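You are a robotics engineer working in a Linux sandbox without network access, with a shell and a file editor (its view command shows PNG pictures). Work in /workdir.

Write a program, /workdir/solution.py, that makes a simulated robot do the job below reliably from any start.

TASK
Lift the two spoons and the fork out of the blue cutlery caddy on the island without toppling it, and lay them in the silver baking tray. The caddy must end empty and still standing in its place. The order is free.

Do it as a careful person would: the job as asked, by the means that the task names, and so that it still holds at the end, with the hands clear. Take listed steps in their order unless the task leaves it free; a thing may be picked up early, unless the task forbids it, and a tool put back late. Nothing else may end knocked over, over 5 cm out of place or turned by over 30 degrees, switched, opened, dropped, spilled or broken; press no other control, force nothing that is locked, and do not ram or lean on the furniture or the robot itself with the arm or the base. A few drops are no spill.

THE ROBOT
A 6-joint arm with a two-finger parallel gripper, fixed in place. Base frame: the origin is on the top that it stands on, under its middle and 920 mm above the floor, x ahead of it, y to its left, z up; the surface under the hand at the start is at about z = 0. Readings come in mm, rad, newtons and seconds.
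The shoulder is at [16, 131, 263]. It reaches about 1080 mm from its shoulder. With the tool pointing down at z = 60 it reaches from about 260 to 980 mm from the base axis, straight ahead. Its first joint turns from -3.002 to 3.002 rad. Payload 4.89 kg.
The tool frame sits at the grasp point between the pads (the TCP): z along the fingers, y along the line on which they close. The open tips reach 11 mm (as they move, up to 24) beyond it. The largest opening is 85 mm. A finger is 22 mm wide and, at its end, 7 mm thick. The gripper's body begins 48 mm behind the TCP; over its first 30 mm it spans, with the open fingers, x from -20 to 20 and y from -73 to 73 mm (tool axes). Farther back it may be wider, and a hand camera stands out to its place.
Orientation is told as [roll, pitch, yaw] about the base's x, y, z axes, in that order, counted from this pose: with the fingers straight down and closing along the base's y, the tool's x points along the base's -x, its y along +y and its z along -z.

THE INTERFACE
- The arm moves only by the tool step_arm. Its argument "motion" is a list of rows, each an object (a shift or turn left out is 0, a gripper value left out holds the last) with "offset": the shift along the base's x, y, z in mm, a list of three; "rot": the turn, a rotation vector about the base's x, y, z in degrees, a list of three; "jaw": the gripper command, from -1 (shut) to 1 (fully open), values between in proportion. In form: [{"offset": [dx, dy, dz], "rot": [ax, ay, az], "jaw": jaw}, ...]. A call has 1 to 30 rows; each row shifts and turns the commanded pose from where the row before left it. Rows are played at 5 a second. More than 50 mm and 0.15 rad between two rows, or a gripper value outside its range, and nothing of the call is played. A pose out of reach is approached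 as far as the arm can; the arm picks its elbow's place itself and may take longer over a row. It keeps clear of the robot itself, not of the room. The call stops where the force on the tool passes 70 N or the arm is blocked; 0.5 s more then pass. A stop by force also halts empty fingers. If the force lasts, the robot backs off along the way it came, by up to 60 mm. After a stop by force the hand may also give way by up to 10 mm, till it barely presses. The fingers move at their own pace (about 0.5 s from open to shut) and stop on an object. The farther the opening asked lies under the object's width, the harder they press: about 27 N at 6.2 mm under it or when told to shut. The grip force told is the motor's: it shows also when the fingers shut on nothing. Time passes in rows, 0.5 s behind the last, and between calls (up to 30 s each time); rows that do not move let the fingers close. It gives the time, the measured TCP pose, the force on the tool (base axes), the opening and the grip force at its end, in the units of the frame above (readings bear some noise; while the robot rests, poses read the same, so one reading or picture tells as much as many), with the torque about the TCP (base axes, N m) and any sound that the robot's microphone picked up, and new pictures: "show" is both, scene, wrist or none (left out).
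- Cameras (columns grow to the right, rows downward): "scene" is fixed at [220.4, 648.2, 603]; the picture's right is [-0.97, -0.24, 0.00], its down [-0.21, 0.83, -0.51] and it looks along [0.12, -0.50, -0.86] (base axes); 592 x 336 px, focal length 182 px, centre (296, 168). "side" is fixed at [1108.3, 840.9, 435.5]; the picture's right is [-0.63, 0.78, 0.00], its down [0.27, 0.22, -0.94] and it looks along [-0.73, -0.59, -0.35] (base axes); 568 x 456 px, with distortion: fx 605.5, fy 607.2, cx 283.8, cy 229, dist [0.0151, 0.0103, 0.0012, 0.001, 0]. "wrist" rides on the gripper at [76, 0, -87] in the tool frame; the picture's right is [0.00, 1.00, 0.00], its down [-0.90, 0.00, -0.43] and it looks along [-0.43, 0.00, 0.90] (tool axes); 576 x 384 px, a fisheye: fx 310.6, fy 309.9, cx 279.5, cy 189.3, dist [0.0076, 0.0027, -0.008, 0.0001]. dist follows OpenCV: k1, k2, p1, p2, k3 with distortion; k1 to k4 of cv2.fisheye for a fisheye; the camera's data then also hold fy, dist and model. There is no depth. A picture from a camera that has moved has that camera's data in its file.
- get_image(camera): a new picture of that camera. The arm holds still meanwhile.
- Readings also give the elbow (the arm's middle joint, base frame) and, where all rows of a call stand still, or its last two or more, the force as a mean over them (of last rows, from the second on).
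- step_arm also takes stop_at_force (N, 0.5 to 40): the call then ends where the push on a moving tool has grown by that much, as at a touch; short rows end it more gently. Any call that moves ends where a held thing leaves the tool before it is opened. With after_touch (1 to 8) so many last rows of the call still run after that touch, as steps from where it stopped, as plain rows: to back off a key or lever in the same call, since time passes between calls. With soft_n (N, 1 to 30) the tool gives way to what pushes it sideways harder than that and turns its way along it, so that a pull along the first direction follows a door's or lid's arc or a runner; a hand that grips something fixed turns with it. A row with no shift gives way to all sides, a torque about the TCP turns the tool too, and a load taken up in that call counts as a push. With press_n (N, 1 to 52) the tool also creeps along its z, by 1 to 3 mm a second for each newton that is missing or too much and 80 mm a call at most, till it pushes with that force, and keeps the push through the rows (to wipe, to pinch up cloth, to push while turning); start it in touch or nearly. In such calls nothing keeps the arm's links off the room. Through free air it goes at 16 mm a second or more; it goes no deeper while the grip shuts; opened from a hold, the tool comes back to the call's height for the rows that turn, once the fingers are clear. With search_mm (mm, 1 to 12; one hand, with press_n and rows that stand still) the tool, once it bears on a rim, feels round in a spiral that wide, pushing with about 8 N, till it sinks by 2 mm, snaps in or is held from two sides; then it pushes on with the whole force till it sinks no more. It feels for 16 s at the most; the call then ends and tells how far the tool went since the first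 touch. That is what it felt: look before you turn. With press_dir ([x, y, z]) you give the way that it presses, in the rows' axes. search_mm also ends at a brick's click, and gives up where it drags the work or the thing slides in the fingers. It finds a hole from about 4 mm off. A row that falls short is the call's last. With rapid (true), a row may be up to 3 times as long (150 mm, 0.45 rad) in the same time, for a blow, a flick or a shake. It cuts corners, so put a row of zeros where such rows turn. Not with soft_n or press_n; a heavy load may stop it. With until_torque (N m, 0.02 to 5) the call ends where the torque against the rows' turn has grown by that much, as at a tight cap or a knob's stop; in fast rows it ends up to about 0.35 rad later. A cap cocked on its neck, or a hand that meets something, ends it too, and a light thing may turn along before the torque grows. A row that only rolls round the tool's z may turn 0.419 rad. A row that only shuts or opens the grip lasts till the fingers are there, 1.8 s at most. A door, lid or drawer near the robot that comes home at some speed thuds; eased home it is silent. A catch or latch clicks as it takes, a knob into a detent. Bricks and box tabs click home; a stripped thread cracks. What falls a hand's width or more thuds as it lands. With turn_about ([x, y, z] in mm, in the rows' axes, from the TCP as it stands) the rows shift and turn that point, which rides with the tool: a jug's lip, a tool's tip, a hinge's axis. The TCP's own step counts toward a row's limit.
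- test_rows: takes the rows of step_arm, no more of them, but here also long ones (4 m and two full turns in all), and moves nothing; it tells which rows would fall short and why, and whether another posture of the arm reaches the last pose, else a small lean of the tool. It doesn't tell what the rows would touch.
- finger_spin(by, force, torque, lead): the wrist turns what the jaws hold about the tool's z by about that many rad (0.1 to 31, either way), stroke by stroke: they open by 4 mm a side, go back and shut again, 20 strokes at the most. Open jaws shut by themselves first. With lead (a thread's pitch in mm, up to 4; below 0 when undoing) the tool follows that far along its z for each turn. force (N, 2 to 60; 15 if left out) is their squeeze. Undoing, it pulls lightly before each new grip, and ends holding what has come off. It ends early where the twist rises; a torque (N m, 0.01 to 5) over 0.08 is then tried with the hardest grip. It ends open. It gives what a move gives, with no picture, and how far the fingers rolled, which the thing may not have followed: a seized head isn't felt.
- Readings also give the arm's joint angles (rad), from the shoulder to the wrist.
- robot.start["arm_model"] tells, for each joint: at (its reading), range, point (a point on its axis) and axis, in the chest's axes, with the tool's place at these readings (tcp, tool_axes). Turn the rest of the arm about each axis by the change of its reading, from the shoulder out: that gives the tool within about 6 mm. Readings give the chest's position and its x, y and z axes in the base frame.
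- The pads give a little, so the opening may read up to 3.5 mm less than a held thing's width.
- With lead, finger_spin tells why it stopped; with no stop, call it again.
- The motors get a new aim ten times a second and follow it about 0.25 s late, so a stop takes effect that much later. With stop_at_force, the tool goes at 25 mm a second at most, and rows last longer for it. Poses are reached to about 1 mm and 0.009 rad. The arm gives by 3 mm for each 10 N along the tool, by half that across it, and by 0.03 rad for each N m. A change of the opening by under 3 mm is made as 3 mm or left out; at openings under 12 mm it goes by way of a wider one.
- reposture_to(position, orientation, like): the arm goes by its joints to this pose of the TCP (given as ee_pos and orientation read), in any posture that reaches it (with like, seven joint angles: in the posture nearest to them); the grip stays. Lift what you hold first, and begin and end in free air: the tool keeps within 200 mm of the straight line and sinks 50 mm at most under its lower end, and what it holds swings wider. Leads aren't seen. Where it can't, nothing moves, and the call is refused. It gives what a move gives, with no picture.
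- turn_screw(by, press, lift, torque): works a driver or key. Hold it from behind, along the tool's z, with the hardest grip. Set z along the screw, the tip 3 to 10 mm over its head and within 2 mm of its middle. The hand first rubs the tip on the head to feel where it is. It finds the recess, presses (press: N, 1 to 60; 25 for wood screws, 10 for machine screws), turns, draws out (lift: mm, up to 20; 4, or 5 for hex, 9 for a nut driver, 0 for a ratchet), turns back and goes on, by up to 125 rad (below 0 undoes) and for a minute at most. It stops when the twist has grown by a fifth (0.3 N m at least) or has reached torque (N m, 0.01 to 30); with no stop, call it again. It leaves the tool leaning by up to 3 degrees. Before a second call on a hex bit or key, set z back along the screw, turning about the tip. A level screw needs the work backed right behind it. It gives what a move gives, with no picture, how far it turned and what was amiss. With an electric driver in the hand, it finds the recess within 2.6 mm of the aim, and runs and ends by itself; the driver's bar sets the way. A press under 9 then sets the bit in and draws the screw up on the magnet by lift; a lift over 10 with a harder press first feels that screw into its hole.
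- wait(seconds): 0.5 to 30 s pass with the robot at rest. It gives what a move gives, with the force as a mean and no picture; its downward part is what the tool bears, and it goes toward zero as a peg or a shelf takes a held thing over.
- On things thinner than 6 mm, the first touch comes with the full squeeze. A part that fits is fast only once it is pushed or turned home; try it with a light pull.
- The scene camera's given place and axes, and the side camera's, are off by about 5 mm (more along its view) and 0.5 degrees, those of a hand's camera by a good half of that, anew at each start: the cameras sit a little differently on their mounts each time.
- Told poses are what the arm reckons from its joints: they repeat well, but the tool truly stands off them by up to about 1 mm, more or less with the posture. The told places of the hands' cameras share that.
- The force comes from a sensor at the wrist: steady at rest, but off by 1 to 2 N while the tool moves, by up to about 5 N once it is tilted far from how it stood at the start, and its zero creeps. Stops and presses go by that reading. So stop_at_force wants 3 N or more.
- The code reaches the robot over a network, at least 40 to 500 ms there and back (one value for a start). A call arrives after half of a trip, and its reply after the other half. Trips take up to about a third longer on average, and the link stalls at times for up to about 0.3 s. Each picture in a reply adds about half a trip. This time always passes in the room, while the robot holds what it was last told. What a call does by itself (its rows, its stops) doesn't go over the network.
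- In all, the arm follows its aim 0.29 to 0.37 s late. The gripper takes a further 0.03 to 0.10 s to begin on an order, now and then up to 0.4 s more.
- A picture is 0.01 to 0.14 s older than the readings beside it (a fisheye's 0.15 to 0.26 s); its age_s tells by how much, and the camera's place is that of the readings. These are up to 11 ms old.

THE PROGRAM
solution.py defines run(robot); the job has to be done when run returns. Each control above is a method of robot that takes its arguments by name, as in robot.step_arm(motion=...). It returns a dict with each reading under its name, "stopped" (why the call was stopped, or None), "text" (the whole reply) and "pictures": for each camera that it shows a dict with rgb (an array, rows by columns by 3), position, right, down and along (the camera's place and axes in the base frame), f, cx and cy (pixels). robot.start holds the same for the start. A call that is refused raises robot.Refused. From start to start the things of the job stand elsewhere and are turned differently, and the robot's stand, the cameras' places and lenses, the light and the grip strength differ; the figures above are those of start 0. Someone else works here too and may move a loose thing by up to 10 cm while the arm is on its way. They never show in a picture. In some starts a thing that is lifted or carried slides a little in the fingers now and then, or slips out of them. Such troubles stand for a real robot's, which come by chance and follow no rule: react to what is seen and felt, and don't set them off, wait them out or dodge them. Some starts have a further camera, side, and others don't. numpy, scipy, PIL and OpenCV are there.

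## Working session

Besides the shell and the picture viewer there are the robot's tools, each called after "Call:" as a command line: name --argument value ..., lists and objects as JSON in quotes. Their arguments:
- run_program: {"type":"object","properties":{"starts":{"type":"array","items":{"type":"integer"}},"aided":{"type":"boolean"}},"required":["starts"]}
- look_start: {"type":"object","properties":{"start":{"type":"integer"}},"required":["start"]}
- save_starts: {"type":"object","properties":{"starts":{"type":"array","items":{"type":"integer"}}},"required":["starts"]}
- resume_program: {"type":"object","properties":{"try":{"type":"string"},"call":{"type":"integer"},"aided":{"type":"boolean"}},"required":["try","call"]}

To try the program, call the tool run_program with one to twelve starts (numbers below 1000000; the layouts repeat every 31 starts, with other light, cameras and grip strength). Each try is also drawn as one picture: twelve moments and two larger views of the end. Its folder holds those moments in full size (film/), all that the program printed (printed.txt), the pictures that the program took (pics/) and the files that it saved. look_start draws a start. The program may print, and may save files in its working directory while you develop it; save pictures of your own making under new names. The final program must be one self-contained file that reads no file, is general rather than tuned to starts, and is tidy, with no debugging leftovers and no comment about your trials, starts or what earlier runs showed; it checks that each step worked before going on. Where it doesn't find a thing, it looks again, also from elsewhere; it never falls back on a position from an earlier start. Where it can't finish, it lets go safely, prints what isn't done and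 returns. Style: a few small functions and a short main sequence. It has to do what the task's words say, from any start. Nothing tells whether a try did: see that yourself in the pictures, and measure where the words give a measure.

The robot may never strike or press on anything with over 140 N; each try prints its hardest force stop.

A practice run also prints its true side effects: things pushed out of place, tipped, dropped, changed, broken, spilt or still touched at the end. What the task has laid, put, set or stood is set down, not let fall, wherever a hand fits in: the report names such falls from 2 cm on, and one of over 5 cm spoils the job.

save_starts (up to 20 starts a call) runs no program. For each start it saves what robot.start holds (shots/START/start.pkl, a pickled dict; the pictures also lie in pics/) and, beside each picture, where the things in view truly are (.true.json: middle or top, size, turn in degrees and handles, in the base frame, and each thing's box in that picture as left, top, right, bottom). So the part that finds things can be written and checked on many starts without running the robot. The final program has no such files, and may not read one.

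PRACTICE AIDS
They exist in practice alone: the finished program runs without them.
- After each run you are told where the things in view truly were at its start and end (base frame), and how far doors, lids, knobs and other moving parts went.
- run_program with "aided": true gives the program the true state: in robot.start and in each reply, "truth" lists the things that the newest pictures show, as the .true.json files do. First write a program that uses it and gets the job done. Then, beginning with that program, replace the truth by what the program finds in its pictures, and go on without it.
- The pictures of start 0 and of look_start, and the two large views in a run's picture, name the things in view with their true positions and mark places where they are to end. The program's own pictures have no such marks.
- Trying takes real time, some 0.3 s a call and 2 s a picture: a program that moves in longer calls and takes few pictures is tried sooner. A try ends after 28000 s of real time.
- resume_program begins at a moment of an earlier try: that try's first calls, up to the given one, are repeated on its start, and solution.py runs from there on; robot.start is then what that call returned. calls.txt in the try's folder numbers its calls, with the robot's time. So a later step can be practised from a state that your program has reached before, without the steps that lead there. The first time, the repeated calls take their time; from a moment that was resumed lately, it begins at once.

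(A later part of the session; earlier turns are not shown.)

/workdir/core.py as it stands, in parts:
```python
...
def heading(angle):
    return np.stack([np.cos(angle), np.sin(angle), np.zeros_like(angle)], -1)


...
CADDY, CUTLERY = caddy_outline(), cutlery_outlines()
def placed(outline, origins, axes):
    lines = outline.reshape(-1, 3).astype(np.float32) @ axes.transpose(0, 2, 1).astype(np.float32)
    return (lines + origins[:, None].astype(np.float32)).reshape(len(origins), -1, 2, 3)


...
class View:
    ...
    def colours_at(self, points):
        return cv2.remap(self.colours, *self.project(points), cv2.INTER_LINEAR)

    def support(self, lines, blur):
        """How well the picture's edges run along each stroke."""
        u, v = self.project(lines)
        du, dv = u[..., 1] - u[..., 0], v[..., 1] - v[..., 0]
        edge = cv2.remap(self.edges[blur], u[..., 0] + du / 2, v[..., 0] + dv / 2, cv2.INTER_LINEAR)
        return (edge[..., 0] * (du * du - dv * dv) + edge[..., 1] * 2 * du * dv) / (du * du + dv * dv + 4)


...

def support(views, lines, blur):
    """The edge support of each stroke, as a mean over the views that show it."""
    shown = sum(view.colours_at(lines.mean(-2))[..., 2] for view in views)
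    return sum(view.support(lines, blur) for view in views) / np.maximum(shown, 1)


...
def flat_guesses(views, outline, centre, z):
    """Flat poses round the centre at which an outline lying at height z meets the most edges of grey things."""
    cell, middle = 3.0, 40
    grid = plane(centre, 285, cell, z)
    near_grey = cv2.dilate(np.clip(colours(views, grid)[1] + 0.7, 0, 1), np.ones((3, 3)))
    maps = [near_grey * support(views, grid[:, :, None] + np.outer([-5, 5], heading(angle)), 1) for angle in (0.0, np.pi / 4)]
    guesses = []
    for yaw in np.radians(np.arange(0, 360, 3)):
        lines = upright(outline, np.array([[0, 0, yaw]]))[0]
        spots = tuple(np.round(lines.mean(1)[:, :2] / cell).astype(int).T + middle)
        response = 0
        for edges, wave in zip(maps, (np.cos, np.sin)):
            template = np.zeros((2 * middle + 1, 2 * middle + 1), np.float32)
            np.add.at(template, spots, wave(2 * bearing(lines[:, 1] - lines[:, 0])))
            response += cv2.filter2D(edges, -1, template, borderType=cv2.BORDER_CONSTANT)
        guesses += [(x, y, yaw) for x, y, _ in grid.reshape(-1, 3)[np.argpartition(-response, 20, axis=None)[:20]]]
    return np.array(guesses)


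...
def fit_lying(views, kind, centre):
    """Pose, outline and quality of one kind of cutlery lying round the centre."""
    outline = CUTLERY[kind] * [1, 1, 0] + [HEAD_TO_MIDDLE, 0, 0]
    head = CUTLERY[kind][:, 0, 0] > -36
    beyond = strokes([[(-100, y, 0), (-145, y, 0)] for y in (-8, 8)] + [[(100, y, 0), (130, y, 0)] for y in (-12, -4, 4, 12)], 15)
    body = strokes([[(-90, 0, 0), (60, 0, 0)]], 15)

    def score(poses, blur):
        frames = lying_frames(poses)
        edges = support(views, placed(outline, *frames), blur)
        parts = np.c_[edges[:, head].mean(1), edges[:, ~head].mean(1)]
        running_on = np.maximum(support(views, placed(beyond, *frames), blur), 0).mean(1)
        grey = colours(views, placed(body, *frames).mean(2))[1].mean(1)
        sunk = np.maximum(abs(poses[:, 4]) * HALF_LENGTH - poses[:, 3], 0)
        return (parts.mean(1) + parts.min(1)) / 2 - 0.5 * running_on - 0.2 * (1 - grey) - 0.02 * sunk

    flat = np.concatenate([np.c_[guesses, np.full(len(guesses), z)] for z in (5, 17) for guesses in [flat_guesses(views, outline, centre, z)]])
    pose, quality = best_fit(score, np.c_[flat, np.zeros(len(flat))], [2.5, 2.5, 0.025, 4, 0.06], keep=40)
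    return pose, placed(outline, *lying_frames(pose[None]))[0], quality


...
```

View /workdir/v/a.png

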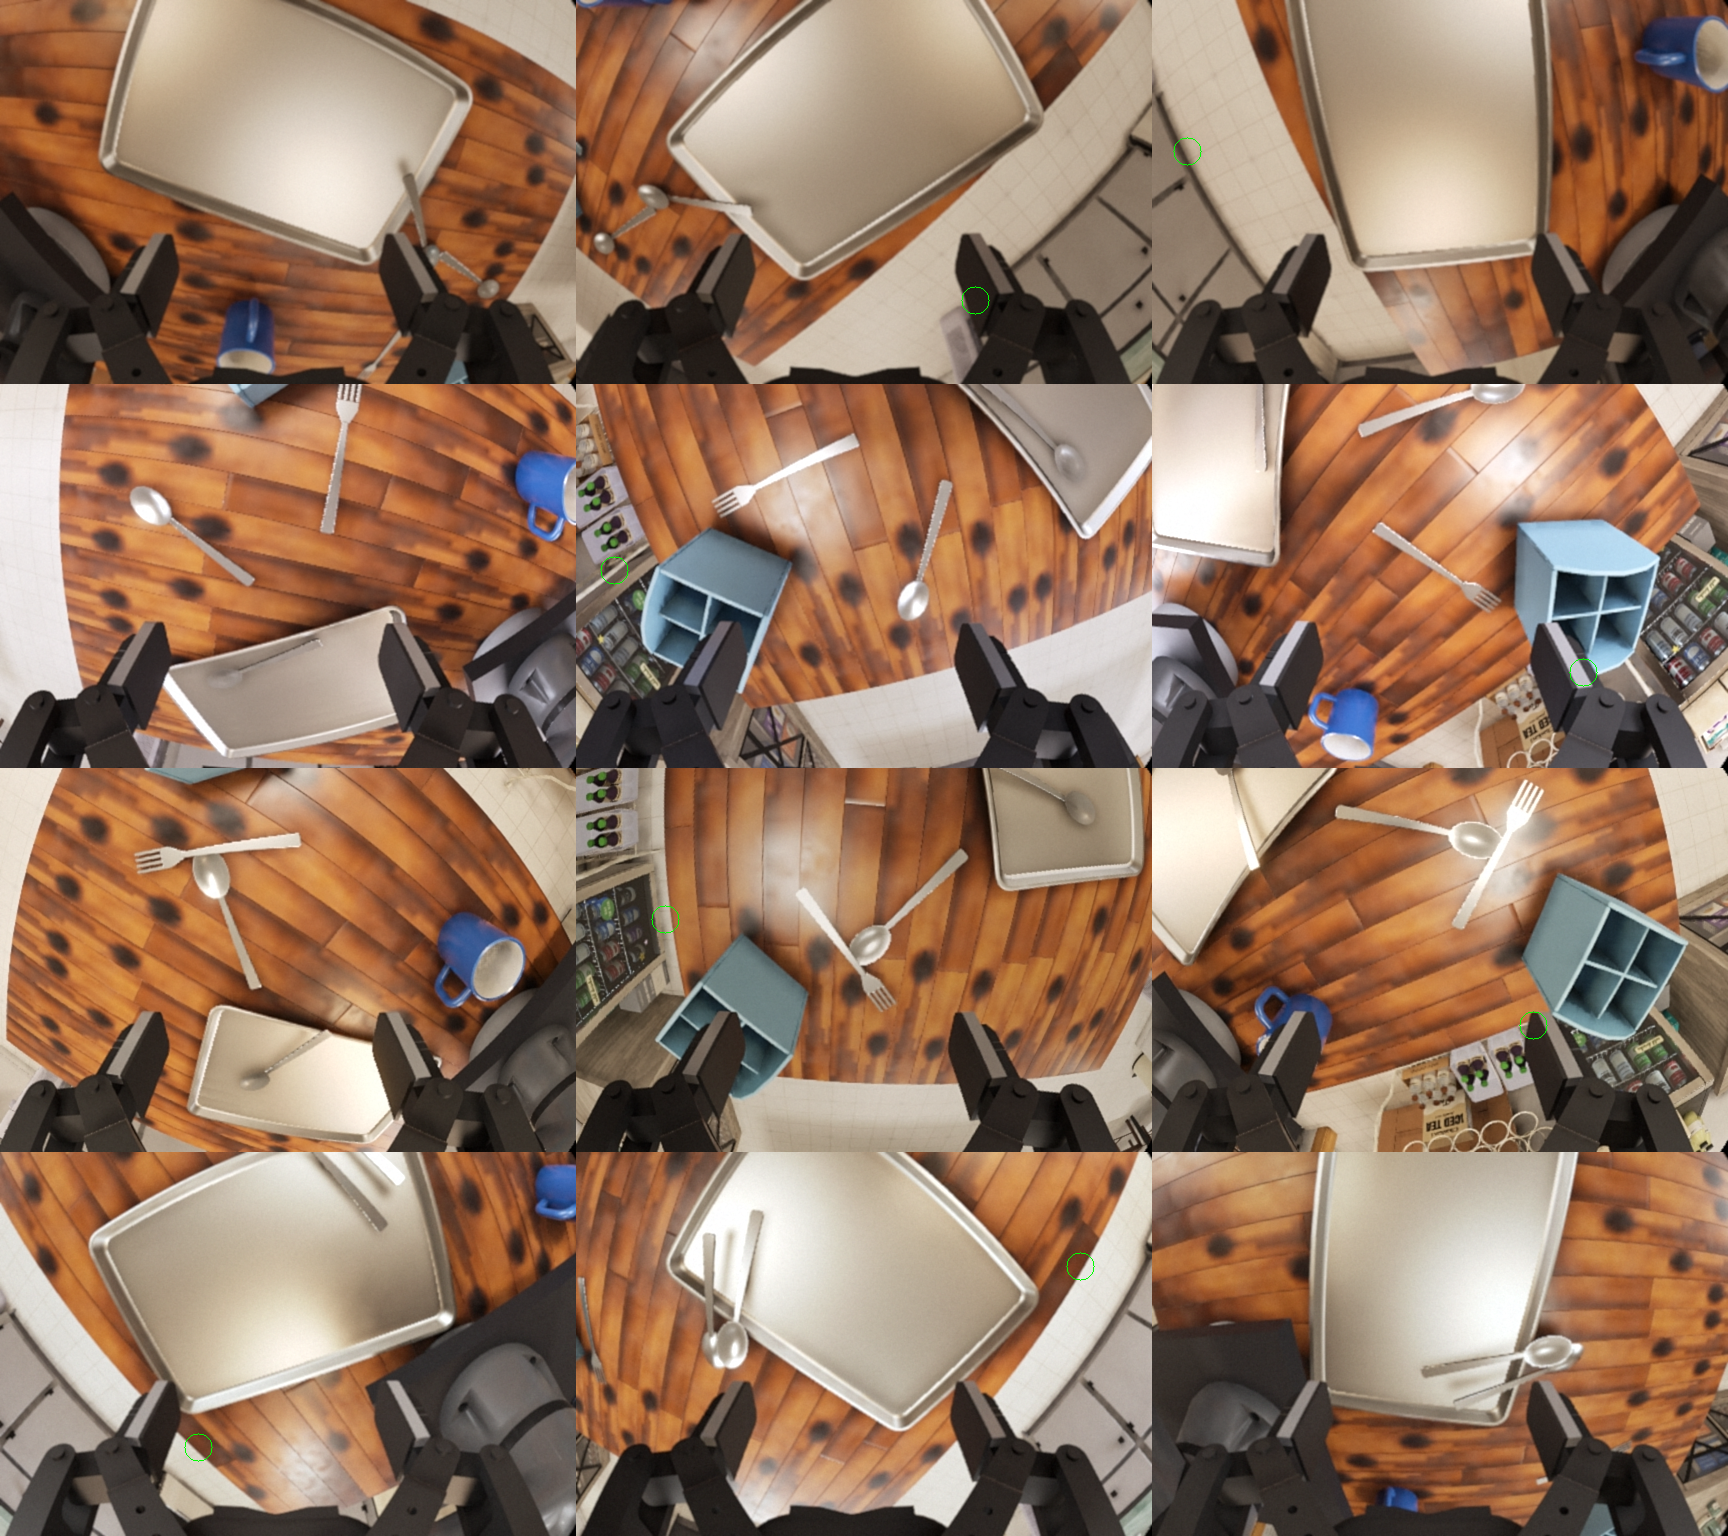

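```bash
cd /workdir; python3 - <<'E'
s=open('core.py').read()
s=s.replace('''    """The edge support of each stroke, as a mean over the views that show it."""
    shown = sum(view.colours_at(lines.mean(-2))[..., 2] for view in views)
    return sum(view.support(lines, blur) for view in views) / np.maximum(shown, 1)
''','''    """The edge support of each stroke, as a mean over the views that show it, but at least over so many."""
    shown = sum(view.colours_at(lines.mean(-2))[..., 2] for view in views)
    return sum(view.support(lines, blur) for view in views) / np.maximum(shown, witnesses)
''').replace('def support(views, lines, blur):','def support(views, lines, blur, witnesses=1):')
s=s.replace('np.outer([-5, 5], heading(angle)), 1) for','np.outer([-5, 5], heading(angle)), 1, 2.5) for')
s=s.replace('edges = support(views, placed(outline, *frames), blur)','edges = support(views, placed(outline, *frames), blur, 2.5)')
s=s.replace('''        parts = np.c_[edges[:, head].mean(1), edges[:, ~head].mean(1)]
''','''        parts = np.stack([edges[:, part].mean(1) for part in (head & left, head & ~left, ~head & left, ~head & ~left)], 1)
''').replace('''    head = CUTLERY[kind][:, 0, 0] > -36
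''','''    head, left = CUTLERY[kind][:, 0, 0] > -36, outline[:, 0, 1] > 0
''')
open('core.py','w').write(s)
E
export OMP_NUM_THREADS=1 OPENBLAS_NUM_THREADS=1; (python3 t5.py a > o1.txt 2>&1; python3 t5.py b tray >> o1.txt 2>&1) & python3 t5.py b spot0 spot1 > o2.txt 2>&1; wait; cat o1.txt o2.txt | sed -E 's/ a-?[0-9]+ l/ l/g; s/ y-?[0-9]+//g'
```

```text
start1 | s/s 0.65 l1.0 z0 | s/s 0.60 l-1.1 z5 | f/f 0.51 l0.9 z14 | FALSE 0.26 [ -8. 566.] MISSED [] 13
start10 | s/s 0.76 l-0.6 z5 | s/s 0.69 l-1.0 z6 | f/f 0.60 l-0.4 z3 | FALSE 0.33 [-22. 540.] MISSED [] 13
start11 | s/s 0.52 l2.7 z3 | s/s 0.49 l4.0 z8 | f/f 0.44 l-5.1 z3 | FALSE 0.28 [345.  44.] MISSED [] 13
start13 | s/s 0.59 l-1.4 z-1 | f/f 0.56 l-4.1 z-16 | s/s 0.51 l-2.0 z-1 | FALSE 0.24 [269. 371.] MISSED [] 13
start16 | f/f 0.64 l-0.3 z5 | s/s 0.59 l-0.5 z4 | s/s 0.59 l-1.3 z8 | FALSE 0.25 [583. 367.] MISSED [] 13
start18 | f/f 0.66 l0.5 z-4 | s/s 0.59 l-1.7 z-15 | f/s 0.25 l-11.2 z1 | FALSE 0.14 [  68. -627.] MISSED [] 13
start2 | s/s 0.82 l-2.0 z7 | s/s 0.79 l-0.4 z7 | f/f 0.72 l-1.0 z5 | FALSE 0.29 [-45. 645.] MISSED [] 13
start24 | f/f 0.60 l0.9 z7 | s/s 0.56 l2.0 z8 | s/s 0.50 l0.4 z7 | FALSE 0.29 [ 641. -397.] MISSED [] 13
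start3 | s/s 0.59 l0.9 z-6 | f/f 0.58 l5.0 z6 | s/s 0.55 l-1.2 z-3 | FALSE 0.30 [139. 686.] MISSED [] 13
start5 | f/f 0.74 l-0.7 z6 | s/s 0.72 l-0.3 z5 | s/s 0.68 l-0.8 z7 | FALSE 0.35 [-154.  511.] MISSED [] 13
start7 | s/s 0.77 l-0.3 z-2 | f/f 0.66 l-1.5 z-1 | s/s 0.55 l-0.8 z-2 | FALSE 0.24 [ 52. 853.] MISSED [] 12
start0tray | s/s 0.38 l0.1 z3 | FALSE 0.19 [526. 461.] MISSED [('s', 258)] 6
start12tray | s/s 0.29 l-2.8 z-11 | FALSE 0.17 [320. 710.] MISSED [] 6
start14tray | FALSE 0.36 [-133.  733.] MISSED [('s', 405), ('s', 235), ('f', 485)] 3
start16tray | s/s 0.50 l1.4 z2 | f/s 0.29 l-9.3 z16 | FALSE 0.18 [363.  24.] MISSED [('f', 431)] 10
start20tray | s/s 0.76 l-1.4 z-3 | FALSE 0.25 [217. 539.] MISSED [('s', 306), ('f', 376)] 7
start22tray | s/s 0.81 l-0.7 z-3 | FALSE 0.26 [356. 248.] MISSED [('s', 315), ('f', 403)] 7
start25tray | s/s 0.83 l1.2 z-1 | s/s 0.34 l-1.2 z-2 | FALSE 0.19 [230. 379.] MISSED [('f', 462)] 10
start5tray | s/s 0.37 l1.6 z2 | FALSE 0.16 [173. 536.] MISSED [('s', 325), ('f', 513)] 7
start8tray | s/s 0.21 l0.6 z-3 | FALSE 0.13 [196. 230.] MISSED [('s', 350), ('f', 480)] 7
start9tray | f/s 0.25 l-5.9 z19 | FALSE 0.14 [187. 687.] MISSED [('s', 294)] 7
start0spot0 | s/s 0.80 l-0.4 z-1 | s/s 0.55 l-0.7 z0 | FALSE 0.21 [525. 459.] MISSED [] 10
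start0spot1 | s/s 0.72 l-0.3 z0 | FALSE 0.44 [637. 390.] MISSED [('s', 52)] 6
start12spot0 | s/s 0.61 l0.5 z-1 | FALSE 0.20 [333. 706.] MISSED [] 7
start12spot1 | s/s 0.87 l0.2 z-0 | FALSE 0.21 [685. 195.] MISSED [] 6
start14spot0 | s/s 0.86 l0.3 z-0 | s/s 0.45 l1.1 z2 | f/f 0.32 l5.4 z-13 | FALSE 0.13 [332. 516.] MISSED [] 13
start14spot1 | s/s 0.93 l0.1 z1 | s/s 0.91 l0.2 z2 | f/f 0.69 l0.3 z-1 | FALSE 0.26 [515. 489.] MISSED [] 13
start16spot0 | s/s 0.69 l0.1 z-4 | s/s 0.61 l-0.1 z1 | FALSE 0.26 [515. -30.] MISSED [('f', 287)] 10
start16spot1 | f/f 1.02 l-0.2 z-0 | s/s 0.62 l-2.1 z2 | s/s 0.38 l-5.5 z6 | FALSE 0.25 [ 607. -214.] MISSED [] 13
start20spot0 | f/f 0.60 l2.0 z2 | s/s 0.59 l-0.0 z-2 | s/s 0.58 l0.8 z1 | FALSE 0.19 [284. 386.] MISSED [] 13
start20spot1 | f/f 0.93 l0.8 z2 | s/s 0.85 l-1.0 z1 | s/s 0.47 l-1.3 z-1 | FALSE 0.21 [657. 209.] MISSED [] 13
start22spot0 | s/s 0.81 l-3.3 z6 | s/s 0.52 l-0.5 z-0 | f/f 0.41 l1.2 z2 | FALSE 0.24 [383. 254.] MISSED [] 13
start22spot1 | f/f 1.09 l-0.4 z1 | s/s 0.72 l-0.5 z0 | s/s 0.48 l-3.7 z2 | FALSE 0.27 [392. 284.] MISSED [] 13
start25spot0 | s/s 0.87 l-0.1 z1 | s/s 0.86 l0.4 z-0 | FALSE 0.13 [499. 702.] MISSED [('f', 280)] 9
start25spot1 | f/f 1.04 l0.2 z-3 | s/s 0.86 l-0.5 z0 | s/s 0.64 l0.4 z-0 | FALSE 0.20 [614. 390.] MISSED [] 12
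start5spot0 | s/s 1.00 l-0.3 z1 | s/s 0.66 l0.4 z0 | f/f 0.41 l1.1 z0 | FALSE 0.13 [515. 609.] MISSED [] 13
start5spot1 | s/s 0.83 l-1.8 z2 | s/s 0.79 l-1.4 z0 | f/f 0.71 l0.6 z2 | FALSE 0.25 [655. 234.] MISSED [] 13
start8spot0 | s/s 0.81 l-0.5 z2 | s/s 0.42 l-0.8 z1 | f/f 0.37 l4.0 z-8 | FALSE 0.14 [325. 340.] MISSED [] 13
start8spot1 | f/f 0.98 l-0.3 z-2 | s/s 0.84 l-0.9 z1 | s/s 0.74 l-1.0 z1 | FALSE 0.23 [622. 299.] MISSED [] 13
start9spot0 | s/s 0.64 l0.5 z-0 | s/s 0.63 l1.0 z-2 | FALSE 0.21 [582. 432.] MISSED [] 10
start9spot1 | s/s 0.76 l0.5 z0 | s/s 0.45 l-0.6 z3 | FALSE 0.31 [581. 435.] MISSED [] 10
```

```bash
cd /workdir; grep -n "left the tool" runs/00[78]_*/log.txt; sed -n 18,50p runs/008_start20/log.txt; grep -n -B4 -A3 "pick failed" runs/008_start12/log.txt; sed -n 14,32p runs/007_start18/log.txt; tail -30 runs/008_start20/calls.txt | head -3; sed -n 48,75p runs/008_start20/calls.txt
```

```text
move [597. 211. 247.] [-1.  1.  1.] None 18.8 0.1 66.0
move [597. 207. 177.] [ 1. -0.  0.] None 18.8 0.1 70.9
move [598. 213. 367.] [-1. -0. -0.] None 8.0 38.0 74.4
move [359. 362. 330.] [-0. -0. -0.] None 84.8 0.2 79.2
move [659.  90. 245.] [-1.  1.  0.] None 18.8 0.0 83.3
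move [659.  99. 176.] [-0. -1.  0.] None 18.8 0.0 88.2
move [659.  86. 366.] [ 1.  0. -1.] None 2.8 34.2 92.0
move [468. 244. 330.] [ 0. -0. -0.] None 84.8 0.1 96.2
move [597. 198. 228.] [-0.  0. -0.] None 19.6 0.0 99.8
move [599. 171. 163.] [-0.  0.  1.] None 19.6 0.1 104.6
move [596. 209. 350.] [-0. -0. -0.] None 8.0 39.1 108.2
move [263. 422. 330.] [-0.  0. -1.] None 85.2 0.0 113.7
move [263. 422. 380.] [ 0.  0. -0.] None 85.2 0.0 114.9
move [287. 410. 480.] [ 0. -1.  1.] None 85.2 0.1 116.3
move [287. 410. 480.] [ 0. -0. -0.] None 85.2 0.0 119.2
move [500.   0. 480.] [-1. -0. -0.] None 85.2 0.0 123.2
move [500.   0. 480.] [0. 0. 0.] None 85.2 0.1 126.1
move [ 287. -410.  480.] [-0. -1. -1.] None 85.2 0.0 130.2
move [ 287. -410.  480.] [-0.  0.  1.] None 85.2 0.0 133.1
survey [635.6 149.7   0. ] 0.69 [182.2 387.6   1.4] 0.97
move [ 287. -409.  481.] [0. 0. 0.] None 85.2 0.1 136.7
move [359. 362. 270.] [-1.  0. -1.] None 85.2 0.1 141.6
move [359. 362. 270.] [ 0.  0. -1.] None 85.2 0.1 146.7
move [359. 362. 270.] [0. 0. 1.] None 85.2 0.1 151.8
move [360. 362. 271.] [0. 0. 0.] None 85.2 0.0 153.8
move [468. 244. 270.] [ 0. -0.  0.] None 85.2 0.0 155.4
move [468. 244. 270.] [0. 0. 0.] None 85.2 0.2 160.5
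move [468. 244. 270.] [ 0.  0. -0.] None 85.2 0.1 165.5
move [468. 244. 270.] [0. 0. 0.] None 85.2 0.0 167.6
move [263. 422. 270.] [-1. -0. -0.] None 85.2 0.0 169.9
move [263. 422. 270.] [-0. -1. -0.] None 85.2 0.0 175.0
move [263. 422. 270.] [-0. -0. -0.] None 85.2 0.0 180.1
move [262. 422. 270.] [0. 0. 0.] None 85.2 0.1 182.1
25-move [538. 377. 330.] [ 0.  0. -0.] None 85.1 0.1 93.7
26-move [604. 344. 228.] [-0.  1. -0.] None 19.3 0.1 97.9
27-move [605. 317. 163.] [-0. -1.  0.] None 19.3 0.1 103.6
28-move [603. 343. 228.] [ 0.  0. -0.] None 18.8 0.0 107.3
29:pick failed
30-move [603. 344. 380.] [0. 0. 0.] None 18.8 0.0 108.8
31-move [287. 410. 480.] [-0. -0.  1.] None 18.8 0.0 111.6
32-move [287. 410. 480.] [0. 0. 1.] None 18.8 0.1 114.3
move [590.  47. 270.] [ 0. -0.  0.] None 85.3 0.1 58.2
move [590.  47. 270.] [ 0. -0. -0.] None 85.3 0.0 63.0
caddy [588.9  45.6   0.8] [-1.7 -1.8 -1.4] 0.83
standing [0.69, 0.55, 0.71, 0.21]
move [523.  58. 247.] [ 1. -0. -0.] None 18.8 0.0 82.3
move [526.  55. 177.] [-0.  1. -0.] None 18.8 0.1 88.5
move [522.  59. 367.] [-0. -0.  1.] None 8.0 26.1 92.8
move [522.  59. 368.] [ 0. -0.  0.] None 8.0 26.2 94.6
move [ 273. -429.  250.] [-0. -0. -0.] None 8.0 25.8 99.3
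over [ 263.1 -354.1    1.3] 0.59
move [ 273. -429.   65.] [-0. -0. -0.] None 8.0 26.0 104.0
move [ 273. -429.   15.] [-0. -0. 16.] stopped in row 9: the force on the tool changed by as much as was asked; the commanded pose now lies on the row's line, as far along as the tool got 8.0 25.6 106.9
down [ 272.4 -429.2   31.1] 8.0
move [ 246. -429.   88.] [-0.  0.  0.] None 25.6 0.1 110.5
move [ 246. -429.  250.] [-0.  0. -0.] None 25.6 0.1 112.4
move [ 246. -428.  250.] [ 0. -0.  1.] None 85.3 0.1 115.4
move [ 263. -354.  250.] [ 0. -1. -1.] None 85.3 0.0 119.2
move [ 263. -354.  250.] [ 0. -1. -1.] None 85.3 0.1 125.6
move [ 263. -354.  250.] [ 1. -1. -0.] None 85.3 0.1 132.0
102 153.8 s step_arm
103 155.4 s step_arm
104 156.4 s step_arm
48 77.1 s step_arm
49 78.3 s step_arm
50 79.2 s step_arm
51 80.6 s step_arm
52 83.3 s step_arm
53 84.3 s step_arm
54 84.4 s get_image
55 88.2 s step_arm
56 89.6 s step_arm
57 92.0 s step_arm
58 92.0 s test_rows
59 94.0 s step_arm
60 95.2 s step_arm
61 96.2 s step_arm
62 97.5 s step_arm
63 99.8 s step_arm
64 100.8 s step_arm
65 100.8 s get_image
66 104.6 s step_arm
67 105.8 s step_arm
68 108.2 s step_arm
69 108.2 s test_rows
70 111.4 s step_arm
71 112.6 s step_arm
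72 113.7 s step_arm
73 114.9 s step_arm
74 116.3 s step_arm
75 117.2 s step_arm
```

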